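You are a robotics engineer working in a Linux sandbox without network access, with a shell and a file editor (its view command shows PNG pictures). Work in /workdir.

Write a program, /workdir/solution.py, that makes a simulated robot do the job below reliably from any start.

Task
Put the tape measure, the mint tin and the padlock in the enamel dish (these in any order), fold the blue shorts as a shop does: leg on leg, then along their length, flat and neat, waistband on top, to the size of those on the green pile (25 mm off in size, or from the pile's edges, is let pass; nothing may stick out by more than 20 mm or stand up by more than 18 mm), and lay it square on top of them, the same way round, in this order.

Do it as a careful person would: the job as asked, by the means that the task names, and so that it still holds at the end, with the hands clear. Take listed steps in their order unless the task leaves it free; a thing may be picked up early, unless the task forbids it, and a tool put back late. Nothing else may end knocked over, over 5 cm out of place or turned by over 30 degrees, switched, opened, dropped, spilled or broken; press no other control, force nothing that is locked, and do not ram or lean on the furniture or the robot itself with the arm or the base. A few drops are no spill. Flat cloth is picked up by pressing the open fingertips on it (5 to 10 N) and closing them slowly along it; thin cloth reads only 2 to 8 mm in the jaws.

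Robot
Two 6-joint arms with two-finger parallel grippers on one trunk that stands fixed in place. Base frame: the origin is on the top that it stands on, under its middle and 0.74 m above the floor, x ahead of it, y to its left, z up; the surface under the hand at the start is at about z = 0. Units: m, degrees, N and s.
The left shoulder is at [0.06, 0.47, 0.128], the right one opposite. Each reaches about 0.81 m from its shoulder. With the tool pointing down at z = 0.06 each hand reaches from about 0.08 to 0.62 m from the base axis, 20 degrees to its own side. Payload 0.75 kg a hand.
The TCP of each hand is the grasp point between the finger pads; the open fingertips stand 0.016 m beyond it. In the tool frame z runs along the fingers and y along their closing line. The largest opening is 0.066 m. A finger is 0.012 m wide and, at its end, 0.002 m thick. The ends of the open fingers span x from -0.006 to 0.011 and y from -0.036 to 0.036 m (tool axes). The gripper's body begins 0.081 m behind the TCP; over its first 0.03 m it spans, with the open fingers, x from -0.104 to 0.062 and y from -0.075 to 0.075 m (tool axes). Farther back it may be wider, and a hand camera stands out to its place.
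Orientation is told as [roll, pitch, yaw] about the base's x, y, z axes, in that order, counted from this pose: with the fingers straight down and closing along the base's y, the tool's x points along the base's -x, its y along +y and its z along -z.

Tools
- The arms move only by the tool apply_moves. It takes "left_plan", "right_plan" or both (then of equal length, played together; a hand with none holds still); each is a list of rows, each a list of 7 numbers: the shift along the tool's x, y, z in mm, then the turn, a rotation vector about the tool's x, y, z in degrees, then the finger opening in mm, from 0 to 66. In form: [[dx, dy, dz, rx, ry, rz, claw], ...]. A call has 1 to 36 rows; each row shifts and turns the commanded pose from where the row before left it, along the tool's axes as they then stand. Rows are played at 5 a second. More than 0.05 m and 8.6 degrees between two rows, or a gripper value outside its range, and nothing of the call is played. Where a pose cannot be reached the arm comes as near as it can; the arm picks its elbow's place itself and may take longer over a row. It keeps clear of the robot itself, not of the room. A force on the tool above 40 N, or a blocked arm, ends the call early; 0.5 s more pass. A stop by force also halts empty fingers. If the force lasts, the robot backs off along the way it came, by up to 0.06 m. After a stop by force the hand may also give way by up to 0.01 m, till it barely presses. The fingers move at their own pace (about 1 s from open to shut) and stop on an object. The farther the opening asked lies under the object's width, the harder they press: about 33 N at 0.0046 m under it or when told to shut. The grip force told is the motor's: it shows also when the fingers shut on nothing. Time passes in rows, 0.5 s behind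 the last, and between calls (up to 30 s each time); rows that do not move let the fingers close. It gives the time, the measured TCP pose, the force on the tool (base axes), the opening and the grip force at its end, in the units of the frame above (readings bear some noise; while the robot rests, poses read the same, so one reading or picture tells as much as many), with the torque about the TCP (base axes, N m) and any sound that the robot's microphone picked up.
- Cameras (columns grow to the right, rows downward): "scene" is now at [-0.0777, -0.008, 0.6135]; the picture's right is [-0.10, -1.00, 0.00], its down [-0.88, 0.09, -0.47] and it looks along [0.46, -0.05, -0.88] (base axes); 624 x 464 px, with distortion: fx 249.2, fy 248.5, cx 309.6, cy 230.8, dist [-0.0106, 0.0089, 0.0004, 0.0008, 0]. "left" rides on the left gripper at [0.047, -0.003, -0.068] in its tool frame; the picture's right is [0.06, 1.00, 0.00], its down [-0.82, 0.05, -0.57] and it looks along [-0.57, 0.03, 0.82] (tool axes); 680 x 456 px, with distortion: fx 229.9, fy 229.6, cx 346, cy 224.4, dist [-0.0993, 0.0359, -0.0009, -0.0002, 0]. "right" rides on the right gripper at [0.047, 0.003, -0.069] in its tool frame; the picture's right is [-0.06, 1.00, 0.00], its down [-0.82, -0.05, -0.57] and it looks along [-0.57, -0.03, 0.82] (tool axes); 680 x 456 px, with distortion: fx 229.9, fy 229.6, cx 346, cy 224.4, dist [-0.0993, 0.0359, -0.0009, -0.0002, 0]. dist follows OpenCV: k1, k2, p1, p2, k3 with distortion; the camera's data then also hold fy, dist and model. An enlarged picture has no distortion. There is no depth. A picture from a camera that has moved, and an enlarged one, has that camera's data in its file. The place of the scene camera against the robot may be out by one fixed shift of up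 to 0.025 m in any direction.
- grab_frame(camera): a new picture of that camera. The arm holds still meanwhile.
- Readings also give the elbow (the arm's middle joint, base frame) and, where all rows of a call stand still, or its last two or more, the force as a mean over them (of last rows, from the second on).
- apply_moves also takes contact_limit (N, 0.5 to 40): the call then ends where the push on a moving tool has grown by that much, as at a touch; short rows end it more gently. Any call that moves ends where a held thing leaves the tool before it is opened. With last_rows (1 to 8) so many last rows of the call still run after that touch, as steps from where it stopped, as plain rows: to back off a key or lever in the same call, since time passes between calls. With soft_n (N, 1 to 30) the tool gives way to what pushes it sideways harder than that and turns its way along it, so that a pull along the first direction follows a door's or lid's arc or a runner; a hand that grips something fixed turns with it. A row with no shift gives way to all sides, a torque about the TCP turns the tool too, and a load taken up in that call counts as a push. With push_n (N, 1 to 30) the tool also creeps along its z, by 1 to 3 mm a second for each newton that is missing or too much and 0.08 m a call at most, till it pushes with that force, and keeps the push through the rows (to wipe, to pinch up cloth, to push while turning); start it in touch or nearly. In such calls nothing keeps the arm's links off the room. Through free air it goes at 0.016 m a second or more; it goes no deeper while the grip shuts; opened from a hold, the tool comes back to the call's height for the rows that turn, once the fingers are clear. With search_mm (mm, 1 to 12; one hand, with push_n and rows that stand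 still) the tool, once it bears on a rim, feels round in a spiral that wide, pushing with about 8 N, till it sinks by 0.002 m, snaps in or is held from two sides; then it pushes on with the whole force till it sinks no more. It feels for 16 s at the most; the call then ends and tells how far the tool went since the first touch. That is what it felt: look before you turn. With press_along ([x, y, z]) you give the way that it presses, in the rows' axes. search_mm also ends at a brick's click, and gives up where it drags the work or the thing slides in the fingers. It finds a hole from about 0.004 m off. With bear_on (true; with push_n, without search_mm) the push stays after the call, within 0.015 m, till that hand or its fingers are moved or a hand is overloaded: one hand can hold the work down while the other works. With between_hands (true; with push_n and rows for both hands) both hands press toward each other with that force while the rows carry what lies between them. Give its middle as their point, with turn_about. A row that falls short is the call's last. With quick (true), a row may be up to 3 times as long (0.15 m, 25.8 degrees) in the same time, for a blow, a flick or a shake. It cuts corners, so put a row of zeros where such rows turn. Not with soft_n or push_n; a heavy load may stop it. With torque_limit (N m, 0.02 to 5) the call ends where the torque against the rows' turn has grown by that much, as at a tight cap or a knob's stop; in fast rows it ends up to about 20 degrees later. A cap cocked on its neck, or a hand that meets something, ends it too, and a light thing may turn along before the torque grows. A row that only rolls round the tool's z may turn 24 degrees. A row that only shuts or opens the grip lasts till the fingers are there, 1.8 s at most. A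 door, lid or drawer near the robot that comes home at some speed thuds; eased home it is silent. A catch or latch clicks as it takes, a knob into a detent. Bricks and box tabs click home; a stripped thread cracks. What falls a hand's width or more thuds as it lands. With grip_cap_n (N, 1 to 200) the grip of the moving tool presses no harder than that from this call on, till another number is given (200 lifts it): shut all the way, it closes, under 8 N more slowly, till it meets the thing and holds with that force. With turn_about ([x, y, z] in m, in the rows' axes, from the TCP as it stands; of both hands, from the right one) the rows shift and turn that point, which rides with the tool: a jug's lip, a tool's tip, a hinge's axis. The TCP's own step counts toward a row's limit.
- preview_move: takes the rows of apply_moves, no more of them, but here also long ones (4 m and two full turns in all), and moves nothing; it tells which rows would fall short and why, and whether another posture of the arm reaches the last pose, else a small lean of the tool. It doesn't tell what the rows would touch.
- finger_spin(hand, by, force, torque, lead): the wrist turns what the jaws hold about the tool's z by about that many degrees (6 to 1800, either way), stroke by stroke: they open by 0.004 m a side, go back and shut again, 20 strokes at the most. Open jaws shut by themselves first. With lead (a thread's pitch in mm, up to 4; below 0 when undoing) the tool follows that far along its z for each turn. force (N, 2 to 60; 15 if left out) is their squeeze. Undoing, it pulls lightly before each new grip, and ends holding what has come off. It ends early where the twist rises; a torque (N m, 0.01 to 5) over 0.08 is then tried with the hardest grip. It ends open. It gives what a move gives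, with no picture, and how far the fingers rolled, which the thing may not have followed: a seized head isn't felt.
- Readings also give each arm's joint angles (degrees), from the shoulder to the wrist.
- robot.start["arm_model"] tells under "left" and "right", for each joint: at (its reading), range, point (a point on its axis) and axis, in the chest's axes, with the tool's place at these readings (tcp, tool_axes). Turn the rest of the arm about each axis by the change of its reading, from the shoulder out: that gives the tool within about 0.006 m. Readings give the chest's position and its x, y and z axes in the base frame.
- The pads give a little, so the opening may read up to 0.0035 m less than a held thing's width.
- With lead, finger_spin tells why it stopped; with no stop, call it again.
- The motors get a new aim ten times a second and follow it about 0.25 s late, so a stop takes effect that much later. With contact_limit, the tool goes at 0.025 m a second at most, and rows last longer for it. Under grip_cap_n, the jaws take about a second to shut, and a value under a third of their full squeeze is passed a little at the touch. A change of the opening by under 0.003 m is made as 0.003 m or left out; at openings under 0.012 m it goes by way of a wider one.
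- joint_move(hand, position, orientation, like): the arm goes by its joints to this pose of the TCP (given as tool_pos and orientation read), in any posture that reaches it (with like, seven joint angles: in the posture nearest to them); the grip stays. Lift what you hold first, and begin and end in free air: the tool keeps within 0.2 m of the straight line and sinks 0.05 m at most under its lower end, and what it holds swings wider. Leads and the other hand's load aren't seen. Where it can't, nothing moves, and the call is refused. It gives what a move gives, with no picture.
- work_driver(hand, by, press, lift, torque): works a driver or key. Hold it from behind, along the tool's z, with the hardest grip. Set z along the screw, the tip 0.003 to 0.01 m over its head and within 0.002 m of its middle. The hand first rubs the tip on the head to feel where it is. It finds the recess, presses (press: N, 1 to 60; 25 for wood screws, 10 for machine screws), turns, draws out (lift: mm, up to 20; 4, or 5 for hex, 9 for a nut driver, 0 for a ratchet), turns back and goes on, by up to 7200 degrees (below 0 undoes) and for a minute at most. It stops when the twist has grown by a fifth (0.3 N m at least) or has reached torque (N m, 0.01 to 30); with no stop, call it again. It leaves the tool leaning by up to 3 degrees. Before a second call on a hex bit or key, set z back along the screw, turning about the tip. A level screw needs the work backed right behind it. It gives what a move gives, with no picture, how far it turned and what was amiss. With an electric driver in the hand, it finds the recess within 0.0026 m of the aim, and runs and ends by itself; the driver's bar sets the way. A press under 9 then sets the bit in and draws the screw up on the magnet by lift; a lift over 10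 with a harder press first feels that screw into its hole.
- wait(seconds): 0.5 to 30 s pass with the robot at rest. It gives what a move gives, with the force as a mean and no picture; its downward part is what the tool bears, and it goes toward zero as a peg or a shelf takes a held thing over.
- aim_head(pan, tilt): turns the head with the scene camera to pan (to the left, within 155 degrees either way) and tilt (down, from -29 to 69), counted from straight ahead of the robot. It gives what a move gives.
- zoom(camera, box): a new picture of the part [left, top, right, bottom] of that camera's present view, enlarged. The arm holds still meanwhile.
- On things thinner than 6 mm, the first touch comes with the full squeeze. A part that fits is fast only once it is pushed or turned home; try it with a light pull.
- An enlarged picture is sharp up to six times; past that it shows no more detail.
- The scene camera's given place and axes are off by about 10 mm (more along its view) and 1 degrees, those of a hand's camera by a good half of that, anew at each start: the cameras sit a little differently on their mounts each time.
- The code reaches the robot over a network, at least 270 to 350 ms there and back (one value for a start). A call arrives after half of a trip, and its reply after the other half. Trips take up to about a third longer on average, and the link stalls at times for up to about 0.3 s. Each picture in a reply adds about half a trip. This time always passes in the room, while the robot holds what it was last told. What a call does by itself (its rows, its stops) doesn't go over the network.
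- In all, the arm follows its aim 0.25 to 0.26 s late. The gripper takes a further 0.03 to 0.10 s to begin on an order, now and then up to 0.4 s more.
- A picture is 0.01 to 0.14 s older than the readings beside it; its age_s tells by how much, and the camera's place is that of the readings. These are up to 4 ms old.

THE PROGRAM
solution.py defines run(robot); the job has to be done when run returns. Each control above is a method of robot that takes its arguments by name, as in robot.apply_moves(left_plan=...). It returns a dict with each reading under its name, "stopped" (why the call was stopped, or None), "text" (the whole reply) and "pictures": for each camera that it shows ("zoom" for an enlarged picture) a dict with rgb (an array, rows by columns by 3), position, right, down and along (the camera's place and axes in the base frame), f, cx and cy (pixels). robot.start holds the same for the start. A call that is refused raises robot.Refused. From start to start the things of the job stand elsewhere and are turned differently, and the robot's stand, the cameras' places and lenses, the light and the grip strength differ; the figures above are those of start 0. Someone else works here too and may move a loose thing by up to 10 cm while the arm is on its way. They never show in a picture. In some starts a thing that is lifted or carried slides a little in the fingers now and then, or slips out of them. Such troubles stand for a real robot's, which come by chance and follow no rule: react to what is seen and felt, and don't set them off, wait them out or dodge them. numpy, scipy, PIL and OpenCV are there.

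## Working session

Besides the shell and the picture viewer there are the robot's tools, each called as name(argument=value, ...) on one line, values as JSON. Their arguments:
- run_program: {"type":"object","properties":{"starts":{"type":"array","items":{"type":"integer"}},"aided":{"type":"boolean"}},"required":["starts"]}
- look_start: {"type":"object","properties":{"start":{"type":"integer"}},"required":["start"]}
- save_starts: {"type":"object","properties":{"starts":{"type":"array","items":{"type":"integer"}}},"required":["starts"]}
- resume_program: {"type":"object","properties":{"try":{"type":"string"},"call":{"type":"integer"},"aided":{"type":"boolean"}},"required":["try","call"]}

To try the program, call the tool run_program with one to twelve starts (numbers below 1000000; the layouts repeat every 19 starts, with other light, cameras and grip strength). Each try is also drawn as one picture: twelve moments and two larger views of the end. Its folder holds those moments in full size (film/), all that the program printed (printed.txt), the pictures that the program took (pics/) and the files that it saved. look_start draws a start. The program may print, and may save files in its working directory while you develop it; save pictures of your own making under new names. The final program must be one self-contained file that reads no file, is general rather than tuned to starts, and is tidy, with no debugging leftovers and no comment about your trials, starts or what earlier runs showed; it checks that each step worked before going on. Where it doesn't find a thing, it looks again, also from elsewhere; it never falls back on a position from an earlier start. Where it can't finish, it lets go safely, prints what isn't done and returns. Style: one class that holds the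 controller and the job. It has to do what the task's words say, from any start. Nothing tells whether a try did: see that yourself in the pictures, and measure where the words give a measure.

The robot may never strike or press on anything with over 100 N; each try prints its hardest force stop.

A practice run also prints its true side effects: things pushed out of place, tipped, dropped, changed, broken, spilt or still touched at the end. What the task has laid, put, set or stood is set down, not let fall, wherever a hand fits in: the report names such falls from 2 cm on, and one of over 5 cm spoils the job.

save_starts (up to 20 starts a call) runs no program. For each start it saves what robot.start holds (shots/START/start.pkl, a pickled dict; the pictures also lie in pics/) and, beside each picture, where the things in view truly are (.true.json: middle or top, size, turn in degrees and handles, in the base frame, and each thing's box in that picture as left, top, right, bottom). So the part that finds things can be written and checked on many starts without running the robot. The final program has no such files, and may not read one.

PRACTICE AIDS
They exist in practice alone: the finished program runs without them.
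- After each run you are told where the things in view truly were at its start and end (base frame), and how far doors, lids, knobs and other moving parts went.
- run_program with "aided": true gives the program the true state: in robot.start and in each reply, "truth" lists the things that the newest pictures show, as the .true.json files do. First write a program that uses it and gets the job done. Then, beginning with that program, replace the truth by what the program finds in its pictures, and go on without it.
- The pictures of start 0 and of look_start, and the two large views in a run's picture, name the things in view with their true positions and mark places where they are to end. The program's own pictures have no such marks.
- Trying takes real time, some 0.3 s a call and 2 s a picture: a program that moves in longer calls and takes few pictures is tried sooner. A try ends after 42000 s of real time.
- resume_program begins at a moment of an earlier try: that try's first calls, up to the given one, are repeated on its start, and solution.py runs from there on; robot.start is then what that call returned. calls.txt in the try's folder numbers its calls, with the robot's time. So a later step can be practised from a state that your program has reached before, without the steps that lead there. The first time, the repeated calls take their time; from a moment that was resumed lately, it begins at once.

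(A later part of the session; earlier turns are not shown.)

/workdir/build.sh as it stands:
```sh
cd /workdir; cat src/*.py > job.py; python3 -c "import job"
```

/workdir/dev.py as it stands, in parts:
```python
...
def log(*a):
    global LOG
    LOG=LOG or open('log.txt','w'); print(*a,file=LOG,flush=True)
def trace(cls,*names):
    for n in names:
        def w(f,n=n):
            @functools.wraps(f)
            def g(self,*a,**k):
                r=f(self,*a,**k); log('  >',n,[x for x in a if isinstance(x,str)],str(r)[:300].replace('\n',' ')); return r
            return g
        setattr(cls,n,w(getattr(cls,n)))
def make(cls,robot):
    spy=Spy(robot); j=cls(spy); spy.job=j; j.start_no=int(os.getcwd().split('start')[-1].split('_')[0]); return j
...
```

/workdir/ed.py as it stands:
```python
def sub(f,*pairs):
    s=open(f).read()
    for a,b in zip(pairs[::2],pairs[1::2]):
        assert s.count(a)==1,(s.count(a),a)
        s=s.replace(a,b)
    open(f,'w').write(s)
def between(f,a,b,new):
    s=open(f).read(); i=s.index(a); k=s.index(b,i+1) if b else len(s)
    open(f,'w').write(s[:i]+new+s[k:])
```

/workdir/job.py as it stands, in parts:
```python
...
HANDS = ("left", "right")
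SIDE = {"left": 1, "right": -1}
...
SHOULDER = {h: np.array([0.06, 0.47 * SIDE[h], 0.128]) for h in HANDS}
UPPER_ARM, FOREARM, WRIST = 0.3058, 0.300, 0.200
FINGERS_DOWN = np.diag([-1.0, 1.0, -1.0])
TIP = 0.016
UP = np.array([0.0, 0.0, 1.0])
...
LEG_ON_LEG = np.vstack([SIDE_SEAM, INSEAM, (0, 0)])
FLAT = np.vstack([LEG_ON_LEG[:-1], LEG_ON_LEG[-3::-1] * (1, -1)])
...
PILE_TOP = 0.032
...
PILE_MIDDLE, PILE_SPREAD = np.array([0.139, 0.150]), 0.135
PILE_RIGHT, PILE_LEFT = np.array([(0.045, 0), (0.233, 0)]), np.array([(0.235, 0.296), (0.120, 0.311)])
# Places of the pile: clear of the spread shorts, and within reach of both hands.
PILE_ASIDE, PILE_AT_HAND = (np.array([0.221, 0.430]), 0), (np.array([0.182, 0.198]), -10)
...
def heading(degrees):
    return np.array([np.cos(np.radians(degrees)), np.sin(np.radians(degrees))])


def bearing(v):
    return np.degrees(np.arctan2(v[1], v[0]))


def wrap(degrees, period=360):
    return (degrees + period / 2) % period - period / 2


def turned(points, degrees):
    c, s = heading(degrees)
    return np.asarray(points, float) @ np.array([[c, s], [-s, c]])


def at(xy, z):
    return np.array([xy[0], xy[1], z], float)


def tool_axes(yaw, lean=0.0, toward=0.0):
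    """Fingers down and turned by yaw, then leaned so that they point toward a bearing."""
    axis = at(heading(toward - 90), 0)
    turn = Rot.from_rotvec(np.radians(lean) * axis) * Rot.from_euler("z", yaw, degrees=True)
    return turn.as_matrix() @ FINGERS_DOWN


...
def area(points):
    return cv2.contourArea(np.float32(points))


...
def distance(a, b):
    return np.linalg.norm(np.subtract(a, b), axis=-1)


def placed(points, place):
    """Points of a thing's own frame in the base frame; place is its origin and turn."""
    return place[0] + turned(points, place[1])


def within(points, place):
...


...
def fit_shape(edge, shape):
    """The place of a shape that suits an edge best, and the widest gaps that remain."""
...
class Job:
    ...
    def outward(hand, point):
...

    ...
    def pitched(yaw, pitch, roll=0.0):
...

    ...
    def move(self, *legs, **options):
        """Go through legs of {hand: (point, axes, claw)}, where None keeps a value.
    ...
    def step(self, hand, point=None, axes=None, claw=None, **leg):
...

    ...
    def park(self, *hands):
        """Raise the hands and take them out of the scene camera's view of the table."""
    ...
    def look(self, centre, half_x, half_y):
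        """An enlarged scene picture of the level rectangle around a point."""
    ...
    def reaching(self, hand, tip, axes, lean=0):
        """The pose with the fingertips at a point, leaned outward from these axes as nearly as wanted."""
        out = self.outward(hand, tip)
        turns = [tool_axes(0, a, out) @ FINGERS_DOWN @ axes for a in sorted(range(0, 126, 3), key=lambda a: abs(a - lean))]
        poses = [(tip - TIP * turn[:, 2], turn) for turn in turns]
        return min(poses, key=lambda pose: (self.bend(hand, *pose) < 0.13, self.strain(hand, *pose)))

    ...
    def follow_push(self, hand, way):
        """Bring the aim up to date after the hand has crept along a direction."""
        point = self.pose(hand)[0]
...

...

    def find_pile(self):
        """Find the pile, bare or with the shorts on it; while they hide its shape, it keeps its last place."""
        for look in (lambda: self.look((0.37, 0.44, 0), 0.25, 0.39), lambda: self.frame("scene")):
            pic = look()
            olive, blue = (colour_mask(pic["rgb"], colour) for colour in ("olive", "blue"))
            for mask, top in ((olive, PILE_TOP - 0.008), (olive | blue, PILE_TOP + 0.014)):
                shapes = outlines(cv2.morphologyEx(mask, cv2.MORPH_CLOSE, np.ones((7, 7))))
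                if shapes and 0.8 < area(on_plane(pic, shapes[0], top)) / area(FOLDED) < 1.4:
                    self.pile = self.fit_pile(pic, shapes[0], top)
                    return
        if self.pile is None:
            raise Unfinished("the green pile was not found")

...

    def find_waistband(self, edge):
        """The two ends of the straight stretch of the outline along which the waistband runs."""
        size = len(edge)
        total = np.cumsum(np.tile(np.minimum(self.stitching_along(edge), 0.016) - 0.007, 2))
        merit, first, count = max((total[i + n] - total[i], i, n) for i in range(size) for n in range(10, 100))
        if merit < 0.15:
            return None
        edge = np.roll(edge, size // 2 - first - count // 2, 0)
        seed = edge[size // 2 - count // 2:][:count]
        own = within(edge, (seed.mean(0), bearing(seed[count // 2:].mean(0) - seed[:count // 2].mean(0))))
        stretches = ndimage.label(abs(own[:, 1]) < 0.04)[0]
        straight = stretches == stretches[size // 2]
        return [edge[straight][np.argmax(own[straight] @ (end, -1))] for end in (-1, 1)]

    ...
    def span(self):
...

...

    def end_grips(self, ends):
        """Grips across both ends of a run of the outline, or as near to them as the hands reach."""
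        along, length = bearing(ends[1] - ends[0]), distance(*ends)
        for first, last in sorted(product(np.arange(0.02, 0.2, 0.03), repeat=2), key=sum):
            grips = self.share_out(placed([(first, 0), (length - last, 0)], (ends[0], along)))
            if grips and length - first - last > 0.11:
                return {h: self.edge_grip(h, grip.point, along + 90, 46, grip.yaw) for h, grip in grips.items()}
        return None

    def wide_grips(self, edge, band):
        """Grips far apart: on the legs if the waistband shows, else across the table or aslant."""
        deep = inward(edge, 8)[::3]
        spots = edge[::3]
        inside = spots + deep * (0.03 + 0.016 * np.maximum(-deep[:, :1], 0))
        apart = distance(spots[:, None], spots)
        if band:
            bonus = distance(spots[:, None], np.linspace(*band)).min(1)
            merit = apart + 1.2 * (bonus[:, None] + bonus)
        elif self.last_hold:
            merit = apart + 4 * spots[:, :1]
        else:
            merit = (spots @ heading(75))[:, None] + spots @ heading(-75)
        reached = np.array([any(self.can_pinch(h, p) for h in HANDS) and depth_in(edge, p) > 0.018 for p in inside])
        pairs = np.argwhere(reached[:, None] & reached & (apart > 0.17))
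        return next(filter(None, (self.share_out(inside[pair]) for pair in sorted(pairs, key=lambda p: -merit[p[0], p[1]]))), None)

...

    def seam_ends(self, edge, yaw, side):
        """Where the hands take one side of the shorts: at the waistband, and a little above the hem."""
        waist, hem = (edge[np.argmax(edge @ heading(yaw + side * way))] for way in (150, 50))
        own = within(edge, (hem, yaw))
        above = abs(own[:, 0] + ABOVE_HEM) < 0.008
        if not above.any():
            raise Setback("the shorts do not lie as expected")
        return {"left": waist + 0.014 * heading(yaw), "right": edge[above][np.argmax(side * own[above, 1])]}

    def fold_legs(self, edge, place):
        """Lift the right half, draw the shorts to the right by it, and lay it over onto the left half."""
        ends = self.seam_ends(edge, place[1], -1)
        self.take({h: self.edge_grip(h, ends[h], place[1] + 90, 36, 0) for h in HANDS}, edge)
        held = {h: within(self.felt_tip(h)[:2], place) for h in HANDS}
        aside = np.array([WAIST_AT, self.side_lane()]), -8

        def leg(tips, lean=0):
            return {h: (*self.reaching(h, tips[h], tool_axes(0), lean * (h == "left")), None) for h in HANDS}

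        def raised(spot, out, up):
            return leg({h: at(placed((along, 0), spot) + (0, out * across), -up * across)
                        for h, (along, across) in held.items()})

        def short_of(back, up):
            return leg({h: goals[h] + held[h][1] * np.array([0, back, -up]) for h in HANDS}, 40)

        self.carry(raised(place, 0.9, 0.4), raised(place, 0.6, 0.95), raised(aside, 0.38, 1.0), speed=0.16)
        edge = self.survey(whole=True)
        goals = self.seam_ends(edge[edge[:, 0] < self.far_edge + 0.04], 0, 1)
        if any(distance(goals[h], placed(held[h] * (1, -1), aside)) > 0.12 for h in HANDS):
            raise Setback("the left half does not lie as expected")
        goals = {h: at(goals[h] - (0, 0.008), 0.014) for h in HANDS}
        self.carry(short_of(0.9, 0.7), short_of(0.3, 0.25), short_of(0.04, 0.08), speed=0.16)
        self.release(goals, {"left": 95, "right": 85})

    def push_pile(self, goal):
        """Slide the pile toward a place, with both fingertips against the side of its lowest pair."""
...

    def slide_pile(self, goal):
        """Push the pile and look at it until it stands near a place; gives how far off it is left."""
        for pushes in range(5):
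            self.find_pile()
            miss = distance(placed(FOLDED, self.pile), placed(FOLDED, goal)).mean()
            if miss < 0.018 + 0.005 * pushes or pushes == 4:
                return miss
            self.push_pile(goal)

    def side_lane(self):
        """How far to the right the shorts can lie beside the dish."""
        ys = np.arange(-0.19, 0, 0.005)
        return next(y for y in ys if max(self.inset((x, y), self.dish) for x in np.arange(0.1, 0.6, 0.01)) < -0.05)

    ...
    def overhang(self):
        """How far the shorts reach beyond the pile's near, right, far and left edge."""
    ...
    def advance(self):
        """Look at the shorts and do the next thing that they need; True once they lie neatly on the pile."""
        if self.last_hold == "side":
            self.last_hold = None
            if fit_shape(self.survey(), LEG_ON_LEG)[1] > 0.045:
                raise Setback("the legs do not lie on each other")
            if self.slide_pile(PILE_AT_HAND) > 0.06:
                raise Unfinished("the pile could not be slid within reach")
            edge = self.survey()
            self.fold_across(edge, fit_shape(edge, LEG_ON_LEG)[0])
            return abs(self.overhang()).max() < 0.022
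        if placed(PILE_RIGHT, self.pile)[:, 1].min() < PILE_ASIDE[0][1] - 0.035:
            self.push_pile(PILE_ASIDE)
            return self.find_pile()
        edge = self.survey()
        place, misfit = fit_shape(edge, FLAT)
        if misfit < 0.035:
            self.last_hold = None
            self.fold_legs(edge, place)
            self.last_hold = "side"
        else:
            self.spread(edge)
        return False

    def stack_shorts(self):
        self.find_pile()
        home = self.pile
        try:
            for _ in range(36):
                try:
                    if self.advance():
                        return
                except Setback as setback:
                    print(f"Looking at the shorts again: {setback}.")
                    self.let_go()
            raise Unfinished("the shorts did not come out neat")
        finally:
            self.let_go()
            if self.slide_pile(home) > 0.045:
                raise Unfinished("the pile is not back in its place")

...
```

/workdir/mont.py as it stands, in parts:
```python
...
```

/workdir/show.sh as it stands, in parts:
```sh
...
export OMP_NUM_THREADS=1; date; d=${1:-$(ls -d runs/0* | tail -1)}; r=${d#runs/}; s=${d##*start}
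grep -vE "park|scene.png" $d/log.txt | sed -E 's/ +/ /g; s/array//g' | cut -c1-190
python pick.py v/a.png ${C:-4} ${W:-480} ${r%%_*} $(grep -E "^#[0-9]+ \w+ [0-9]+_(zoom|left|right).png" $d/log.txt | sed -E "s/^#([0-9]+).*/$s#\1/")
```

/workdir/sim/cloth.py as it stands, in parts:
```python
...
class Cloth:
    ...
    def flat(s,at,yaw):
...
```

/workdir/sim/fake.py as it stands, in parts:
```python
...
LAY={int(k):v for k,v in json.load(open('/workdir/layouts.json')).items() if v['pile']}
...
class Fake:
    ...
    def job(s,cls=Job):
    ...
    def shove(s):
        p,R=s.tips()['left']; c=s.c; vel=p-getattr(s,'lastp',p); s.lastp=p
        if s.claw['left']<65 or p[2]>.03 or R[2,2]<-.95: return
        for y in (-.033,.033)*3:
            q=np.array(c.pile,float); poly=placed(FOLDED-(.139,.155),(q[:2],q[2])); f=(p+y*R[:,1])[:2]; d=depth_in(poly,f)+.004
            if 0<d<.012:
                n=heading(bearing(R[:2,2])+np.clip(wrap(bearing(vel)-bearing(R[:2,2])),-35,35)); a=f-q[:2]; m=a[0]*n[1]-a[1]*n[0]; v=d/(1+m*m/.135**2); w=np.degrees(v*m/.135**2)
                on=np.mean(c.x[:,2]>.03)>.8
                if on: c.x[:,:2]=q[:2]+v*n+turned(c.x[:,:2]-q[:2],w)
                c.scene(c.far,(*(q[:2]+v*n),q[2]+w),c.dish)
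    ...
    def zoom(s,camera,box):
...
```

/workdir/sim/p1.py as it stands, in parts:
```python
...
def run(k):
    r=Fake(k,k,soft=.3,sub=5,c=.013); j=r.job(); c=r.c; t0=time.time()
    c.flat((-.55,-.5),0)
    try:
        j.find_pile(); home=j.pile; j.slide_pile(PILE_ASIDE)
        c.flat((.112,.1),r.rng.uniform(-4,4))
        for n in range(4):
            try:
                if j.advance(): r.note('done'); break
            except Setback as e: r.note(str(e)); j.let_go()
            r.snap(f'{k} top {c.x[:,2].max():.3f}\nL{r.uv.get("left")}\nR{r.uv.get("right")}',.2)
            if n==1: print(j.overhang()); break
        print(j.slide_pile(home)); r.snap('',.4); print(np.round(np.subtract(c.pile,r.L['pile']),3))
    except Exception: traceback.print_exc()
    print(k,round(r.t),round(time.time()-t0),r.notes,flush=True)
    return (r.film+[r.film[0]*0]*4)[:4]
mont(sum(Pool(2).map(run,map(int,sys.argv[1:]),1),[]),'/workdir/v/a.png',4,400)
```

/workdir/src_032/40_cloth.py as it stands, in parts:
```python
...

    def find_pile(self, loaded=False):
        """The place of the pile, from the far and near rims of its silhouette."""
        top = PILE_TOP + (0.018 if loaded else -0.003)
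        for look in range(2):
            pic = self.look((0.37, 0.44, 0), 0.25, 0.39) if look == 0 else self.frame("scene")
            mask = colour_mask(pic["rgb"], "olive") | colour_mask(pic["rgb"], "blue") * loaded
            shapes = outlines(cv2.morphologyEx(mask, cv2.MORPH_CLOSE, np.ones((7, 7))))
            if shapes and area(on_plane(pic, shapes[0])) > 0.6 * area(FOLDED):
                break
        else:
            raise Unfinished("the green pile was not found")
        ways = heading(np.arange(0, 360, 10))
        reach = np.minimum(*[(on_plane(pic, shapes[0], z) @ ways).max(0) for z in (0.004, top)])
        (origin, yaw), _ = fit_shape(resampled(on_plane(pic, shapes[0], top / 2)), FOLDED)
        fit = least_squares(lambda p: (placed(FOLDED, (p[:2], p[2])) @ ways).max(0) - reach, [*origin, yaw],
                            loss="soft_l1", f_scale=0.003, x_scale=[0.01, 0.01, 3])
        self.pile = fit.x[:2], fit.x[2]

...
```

```bash
cd /workdir && export OMP_NUM_THREADS=1 && cat > e1.py <<'E'
from ed import *
H,C='src/10_head.py','src/40_cloth.py'
sub(H,'np.array([(0.045, 0), (0.233, 0)]), np.array([(0.235, 0.296), (0.120, 0.311)])','np.array([(0.055, 0), (0.223, 0)]), np.array([(0.230, 0.297), (0.125, 0.310)])',
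'''UPPER_ARM, FOREARM, WRIST = 0.3058, 0.300, 0.200
''','''UPPER_ARM, FOREARM, WRIST, FARTHEST = 0.3058, 0.300, 0.200, 0.783
''')
sub(C,'''        out = self.outward(hand, tip)
        turns = [''','''        out = self.outward(hand, tip)
        tip = tip - max(distance(tip[:2], SHOULDER[hand][:2]) - FARTHEST, 0) * at(heading(out), 0)
        turns = [''','self.side_lane()]), -8','self.side_lane()]), -12',
'''    def find_pile(self):''','''    def find_pile(self, loaded=False):''',
'''            for mask, top in ((olive, PILE_TOP - 0.008), (olive | blue, PILE_TOP + 0.014)):''',
'''            for mask, top in [(olive, PILE_TOP - 0.008)] + [(olive | blue, PILE_TOP + 0.016)] * loaded:''',
'''        if placed(PILE_RIGHT, self.pile)[:, 1].min() < PILE_ASIDE[0][1] - 0.035:
            self.push_pile(PILE_ASIDE)
            return self.find_pile()
''','''        self.find_pile()
        if placed(PILE_RIGHT, self.pile)[:, 1].min() < PILE_ASIDE[0][1] - 0.035:
            self.push_pile(PILE_ASIDE)
''','self.slide_pile(home) > 0.045','self.slide_pile(home, loaded=True) > 0.045')
between(C,'    def slide_pile','    def side_lane','''    def slide_pile(self, goal, loaded=False):
        """Push the pile while that brings it nearer to a place; gives how far off it is left."""
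        before = np.inf
        for pushes in range(5):
            self.find_pile(loaded)
            shift = distance(placed(PILE_MIDDLE, self.pile), placed(PILE_MIDDLE, goal))
            miss = np.hypot(shift, 0.002 * (self.pile[1] - goal[1]))
            if miss < 0.02 + 0.005 * pushes or miss > before + 0.005 or pushes == 4:
                return miss
            before = miss
            self.push_pile(goal)

''')
sub('sim/p1.py','j.slide_pile(home)','j.slide_pile(home,True)')
E
python e1.py && sh build.sh && cat > sol033.py <<'E'
import sys; sys.path.insert(0,'/workdir')
from dev import *
import job
STARTS=[76,77,78,79,80,82,83,84,86,88,90,91]
class Stop(Exception): pass
class Dev(Job):
    film=False
    def snap(s,hs=HANDS):
        m=np.mean([s.tip(h) for h in hs],0); s.look(m-(0,0,m[2]/2),.27,.28)
    def carry(s,*a,**k):
        try: super().carry(*a,**k)
        finally:
            if s.film: s.snap()
    def profile(s):
        P={'left':at(placed((.17,.46),s.pile),.05),'right':at(placed((.16,-.17),s.pile),.055)}
        for h in HANDS:
            s.move({h:(P[h]+.1*UP,s.pitched(s.pile[1]-90*SIDE[h],40),66)},{h:(P[h],None,None)})
            s.robot.zoom(camera=h,box=[216,190,476,364]); s.park(h)
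    def pat(s):
        for spot in ((.245,.045),(.245,.215),(.17,.045)):
            p=at(placed(spot,s.pile),PILE_TOP+.012+TIP); R=tool_axes(s.pile[1])
            s.move({'left':(p+.06*UP,R,66)},{'left':(p,None,None),'speed':.1})
            s.move({'left':(None,None,None),'rows':4},push_n=10); s.follow_push('left',-UP)
            s.step('left',p+.06*UP)
        s.park('left')
    def fold_across(s,e,p):
        log('== strip',p,round(fit_shape(e,LEG_ON_LEG)[1],3),'pile',s.pile); s.film=True
        try: super().fold_across(e,p)
        finally: s.film=False
        log('== overhang',s.overhang()); s.profile()
        if s.k%2: s.pat(); log('== patted',s.overhang())
        raise Stop('landed')
    def survey(s,whole=False):
        e=super().survey(whole)
        if not whole: log('  area %.2f flat %.3f strip %.3f'%(area(e)/area(FLAT),fit_shape(e,FLAT)[1],fit_shape(e,LEG_ON_LEG)[1]))
        return e
    def spread(s,e):
        s.rounds+=1
        if time.time()-s.robot.t0>6000 or s.rounds>9: raise Stop('time')
        super().spread(e); log('  hold',s.last_hold)
    def hang(s):
        d=super().hang(); log('  span %.3f drop %.2f'%(s.span(),d)); return d
    def let_go(s):
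        log('  setback',sys.exc_info()[1]); super().let_go()
trace(Dev,'find_waistband','wide_grips','end_grips','seam_ends','slide_pile','side_lane')
def run(robot):
    j=make(Dev,robot); k=j.k=STARTS.index(j.start_no); j.rounds=0
    a=(0.,-.025,.02)[k%3]; job.LANDING=[[(a,.29)],[(a,.22),(.07+a,.15)],[(.18,.09),(.245,.045)]]; log('variant',a,k%2)
    try: j.run()
    except Stop as e: log('STOP',e); print('STOP',e)
    except Exception: log(traceback.format_exc()); print(traceback.format_exc()[-300:])
E
cp sol033.py solution.py; python -c "import solution"; cd sim && time python p1.py 7 13 2>&1 | tail -30
```

```text
[-0.00972716  0.00348636  0.09213021 -0.01619496]
0.13604547625284677
[0.048 0.019 0.593]
13 182 45 ['6 left tip hits ground', '30 left tip hits ground', '41 left tip hits ground', '112 left tip hits ground', '162 left tip hits ground', '175 left tip hits ground']
[-0.0074548  -0.00339966  0.04152036 -0.02094029]
0.03003318073776545
[ 0.005 -0.01   4.763]
7 167 50 ['37 right body hits ground', '54 left tip hits ground']
real	0m52.004s
user	1m36.325s
sys	0m0.421s
```

```bash
cd /workdir/sim && export OMP_NUM_THREADS=1 && sed -i 's/if 0<d<.012:/if 0<d<.03:/' fake.py && cat > p3.py <<'E'
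from fake import *
for k in sorted(LAY):
    r=Fake(k,k,soft=.3,sub=5,c=.013); j=r.job(); c=r.c; c.flat((-.55,-.5),0); out=[]
    f=j.push_pile
    def push(g):
        f(g); out.append('%d,%d/%d'%(*(1000*(np.array(c.pile[:2])-placed((.139,.155),g))),c.pile[2]-g[1]))
    j.push_pile=push
    j.find_pile(); home=j.pile
    if placed(PILE_RIGHT,home)[:,1].min()<.395: push(PILE_ASIDE)
    out.append('|'); j.slide_pile(PILE_AT_HAND); out.append('|'); j.slide_pile(home); print(k,*out,r.notes)
E
time python p3.py; grep -n "^BODY" fake.py
```

```text
0 -32,3/0 | 27,-14/-18 25,-16/-18 48,4/-8 | 88,40/6 81,3/13 80,73/25 ['21 left tip hits ground']
1 -49,5/-1 | 17,19/-28 -32,3/-11 -28,10/-12 -28,10/-12 | 73,41/12 67,-3/20 28,18/13 36,-6/11 ['19 left tip hits ground', '33 left tip hits ground']
2 -29,3/-1 | 24,-13/-18 22,-15/-19 48,3/-7 25,-14/-2 | 58,15/3 48,-9/7 30,9/4 ['21 left tip hits ground']
3 -30,1/1 | 30,-28/-13 39,5/-10 17,-11/-6 | 72,13/0 65,-11/2 41,12/-3 32,-10/0 ['5 left tip hits ground', '32 left tip hits ground', '56 left tip hits ground', '83 left tip hits ground']
4 36,14/-10 | -2,-4/0 | -7,5/-1 []
5 | 49,-27/-7 41,7/-12 15,-11/-6 | 65,10/-1 55,-11/2 36,11/-1 25,-9/1 ['22 left tip hits ground', '46 left tip hits ground', '73 left tip hits ground']
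6 -21,8/0 | 25,-14/-10 33,11/-7 12,-2/-2 | 53,13/0 41,-5/4 29,13/2 ['18 left tip hits ground', '45 left tip hits ground', '71 left tip hits ground']
7 -20,5/0 | 27,-18/-9 30,10/-8 6,-6/-1 | 42,10/5 30,-12/9 15,5/6 ['22 left tip hits ground']
9 | 19,-10/-1 | 24,4/0 13,-9/2 []
10 52,2/0 | 23,-14/0 19,2/-1 | -23,12/-1 -25,8/-1 ['6 left tip hits ground', '34 left tip hits ground', '46 left tip hits ground']
11 -9,6/0 | 25,-11/-4 22,10/-6 | 51,9/0 38,-9/4 28,9/2 ['18 left tip hits ground', '59 left tip hits ground']
12 -56,9/3 | 29,19/-22 -15,0/-5 | 84,50/9 79,7/17 45,29/12 38,-14/20 ['19 left tip hits ground', '33 left tip hits ground']
13 -48,1/4 | 37,-13/-17 19,-25/-13 34,0/-6 17,-14/-3 | 76,23/3 74,25/2 69,-5/5 43,15/0 ['5 left tip hits ground', '45 left tip hits ground', '69 left tip hits ground', '82 left tip hits ground', '107 left tip hits ground']
14 -5,2/0 | 23,-13/-1 18,3/-3 | 39,3/0 29,-12/2 18,4/0 ['5 left tip hits ground', '32 left tip hits ground', '44 left tip hits ground', '69 left tip hits ground']
15 -33,1/-1 | 20,6/-23 -11,-9/-11 | 82,26/6 72,-6/12 46,16/7 36,-13/12 ['7 left tip hits ground', '20 left tip hits ground', '46 left tip hits ground']
16 7,5/0 | 24,-11/0 21,4/0 | 21,4/0 []
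17 -30,4/0 | 25,-15/-18 25,-16/-18 48,6/-7 | 78,26/-15 52,-6/-7 34,23/-10 16,-1/-4 ['20 left tip hits ground']
18 -37,2/0 | 23,3/-21 -5,-10/-10 | 83,24/1 73,-5/6 49,18/1 39,-8/5 ['6 left tip hits ground', '20 left tip hits ground', '34 left tip hits ground', '46 left tip hits ground', '73 left tip hits ground']
14:BODY=np.array([(x,y,-.081) for x in np.linspace(-.104,.062,6) for y in np.linspace(-.075,.075,5) if abs(y)<.04 or abs(x)<.04])
real	0m50.759s
user	0m50.239s
sys	0m0.475s
```

```bash
cd /workdir/sim && export OMP_NUM_THREADS=1 && python - <<'E'
import sys; sys.path.insert(0,'..')
from ed import *
sub('fake.py',"n=heading(bearing(R[:2,2])+np.clip(wrap(bearing(vel)-bearing(R[:2,2])),-35,35)); a=f-q[:2]; m=a[0]*n[1]-a[1]*n[0]; v=d/(1+m*m/.135**2);",
"a=f-q[:2]; ap=turned(a,90); M=np.eye(2)+np.outer(ap,ap)/.135**2; nb=q[2]+(90 if within(f,(q[:2],q[2]))[1]<0 else -97); n=heading(nb+np.clip(wrap(bearing(np.linalg.solve(M,vel[:2]))-nb),-CONE,CONE)); m=ap@n; v=d/(heading(nb)@M@n);",
"BODY=np","import os; CONE=float(os.environ.get('CONE',45))\nBODY=np")
E
CONE=45 python p3.py > /tmp/a & CONE=30 python p3.py > /tmp/b; wait; cut -c1-150 /tmp/a /tmp/b; cd ..; for s in 0 18 4 5; do grep -hE "TRUE|GOAL" runs/026_start$s/log.txt | sed -E 's/, \(\[[^]]*0.008\], [-0-9.]+\)//; s/\(\[[^]]*0.008\], [-0-9.]+\), //' | cut -c1-90; done
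```

```text
0 -3,4/0 | 0,-5/0 | 2,4/0 []
1 0,5/0 | 0,-3/0 | 1,6/0 ['19 left tip hits ground']
2 2,2/-1 | -2,-5/-1 | 1,3/0 ['6 left tip hits ground']
3 -10,3/3 | -3,-7/-1 | 1,0/0 ['5 left tip hits ground', '32 left tip hits ground']
4 29,16/-10 | -1,-5/0 | 0,4/0 []
5 | 0,-8/0 | 0,2/0 ['22 left tip hits ground']
6 -1,7/0 | -1,0/0 | 1,7/0 ['18 left tip hits ground']
7 0,4/0 | -1,-3/0 | 1,5/0 []
9 | -2,-4/0 | 0,4/0 []
10 3,4/-1 | -2,-6/0 | 0,2/0 ['6 left tip hits ground', '34 left tip hits ground']
11 0,6/0 | -1,-1/0 | 2,7/0 ['18 left tip hits ground']
12 -14,12/4 | -2,-2/0 | 2,8/0 ['19 left tip hits ground']
13 -13,4/4 | -1,-9/0 | 1,-1/0 ['5 left tip hits ground', '33 left tip hits ground']
14 1,2/0 | 0,-6/0 | 1,2/0 ['5 left tip hits ground', '32 left tip hits ground']
15 3,1/-1 | -1,-7/0 | 0,4/0 ['6 left tip hits ground', '34 left tip hits ground']
16 1,5/0 | 0,-3/0 | 0,5/0 []
17 2,4/0 | 0,-3/0 | 1,5/0 []
18 0,2/0 | 0,-7/0 | 1,3/0 ['6 left tip hits ground', '34 left tip hits ground']
0 -2,4/0 | 0,-5/0 | 1,4/0 []
1 0,5/0 | 0,-3/0 | 1,6/0 ['19 left tip hits ground']
2 2,2/-1 | -2,-5/-1 | 1,3/0 ['6 left tip hits ground']
3 -10,3/3 | -3,-7/-1 | 1,0/0 ['5 left tip hits ground', '32 left tip hits ground']
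4 29,16/-10 | -1,-5/0 | 0,4/0 []
5 | 0,-8/0 | 0,2/0 ['22 left tip hits ground']
6 -1,7/0 | -1,0/0 | 1,7/0 ['18 left tip hits ground']
7 0,4/0 | -1,-3/0 | 1,5/0 []
9 | -2,-4/0 | 0,4/0 []
10 3,4/-1 | -2,-6/0 | 0,2/0 ['6 left tip hits ground', '34 left tip hits ground']
11 0,6/0 | -1,-1/0 | 2,7/0 ['18 left tip hits ground']
12 -14,12/4 | -2,-2/0 | 2,8/0 ['19 left tip hits ground']
13 -13,4/4 | -1,-9/0 | 1,-1/0 ['5 left tip hits ground', '33 left tip hits ground']
14 1,2/0 | 0,-6/0 | 1,2/0 ['5 left tip hits ground', '32 left tip hits ground']
15 3,1/-1 | -1,-7/0 | 0,4/0 ['6 left tip hits ground', '34 left tip hits ground']
16 1,5/0 | 0,-3/0 | 0,5/0 []
17 2,4/0 | 0,-3/0 | 1,5/0 []
18 0,2/0 | 0,-7/0 | 1,3/0 ['6 left tip hits ground', '34 left tip hits ground']
TRUE [([0.416, 0.495, 0.024], 17.0)] tip [0.2211 0.6597 0.2195] -30.0
GOAL [0.4087 0.58  ] 0
TRUE [([0.42, 0.572, 0.024], -6.0)] tip [0.3118 0.4142 0.0036] -88.76276268199446
GOAL [0.4087 0.4936] 15.941325254718105
TRUE [([0.404, 0.497, 0.024], 25.0)] tip [0.283  0.6311 0.0025] 102.03288670638369
GOAL [0.4087 0.4936] 15.941325254718105
TRUE [([0.404, 0.497, 0.024], 26.0), ([0.525, 1.12, 0.008], 5.0)] tip [0.4468 0.6788 0.002
TRUE [([0.328, 0.453, 0.024], 13.0)] tip [0.2192 0.6576 0.2193] -30.0
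GOAL [0.36 0.58] 0
TRUE [([0.336, 0.579, 0.024], -4.0)] tip [0.2708 0.4146 0.006 ] -89.71025507860347
GOAL [0.3267 0.4475] 9.519237559672435
TRUE [([0.325, 0.449, 0.024], 17.0)] tip [0.2572 0.6044 0.0033] 99.501343409161
GOAL [0.3267 0.4475] 9.519237559672435
TRUE [([0.327, 0.457, 0.024], 11.0)] tip [0.2603 0.2732 0.0029] -76.94202207465172
TRUE [([0.396, 0.553, 0.024], -13.0)] tip [0.2182 0.6574 0.2181] -30.0
GOAL [0.3905 0.4212] -10
TRUE [([0.365, 0.428, 0.024], -1.0)] tip [0.3669 0.5949 0.0027] 80.25054676038951
GOAL [0.3905 0.5512] -14.196652142608327
TRUE [([0.389, 0.55, 0.024], -16.0)] tip [0.2948 0.4045 0.0046] -104.18240474790798
GOAL [0.3905 0.5512] -14.196652142608327
TRUE [([0.39, 0.553, 0.024], -14.0)] tip [0.4341 0.3686 0.0031] -104.74059693856645
TRUE [([0.335, 0.604, 0.024], 8.0)] tip [0.219  0.6573 0.2179] -30.0
GOAL [0.36   0.4688] -10
TRUE [([0.335, 0.475, 0.024], -1.0)] tip [0.4005 0.6297 0.0018] 80.21533603948143
GOAL [0.3307 0.5988] 6.363928739824143
TRUE [([0.335, 0.598, 0.024], 8.0)] tip [0.3759 0.4368 0.0026] -83.47677363222532
GOAL [0.3307 0.5988] 6.363928739824143
TRUE [([0.336, 0.6, 0.024], 7.0)] tip [0.3172 0.4318 0.0047] -83.63523156157422
```

```bash
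cd /workdir && sh build.sh && cmp sol033.py solution.py && python -c "import solution"
```

```text
(no output)
```

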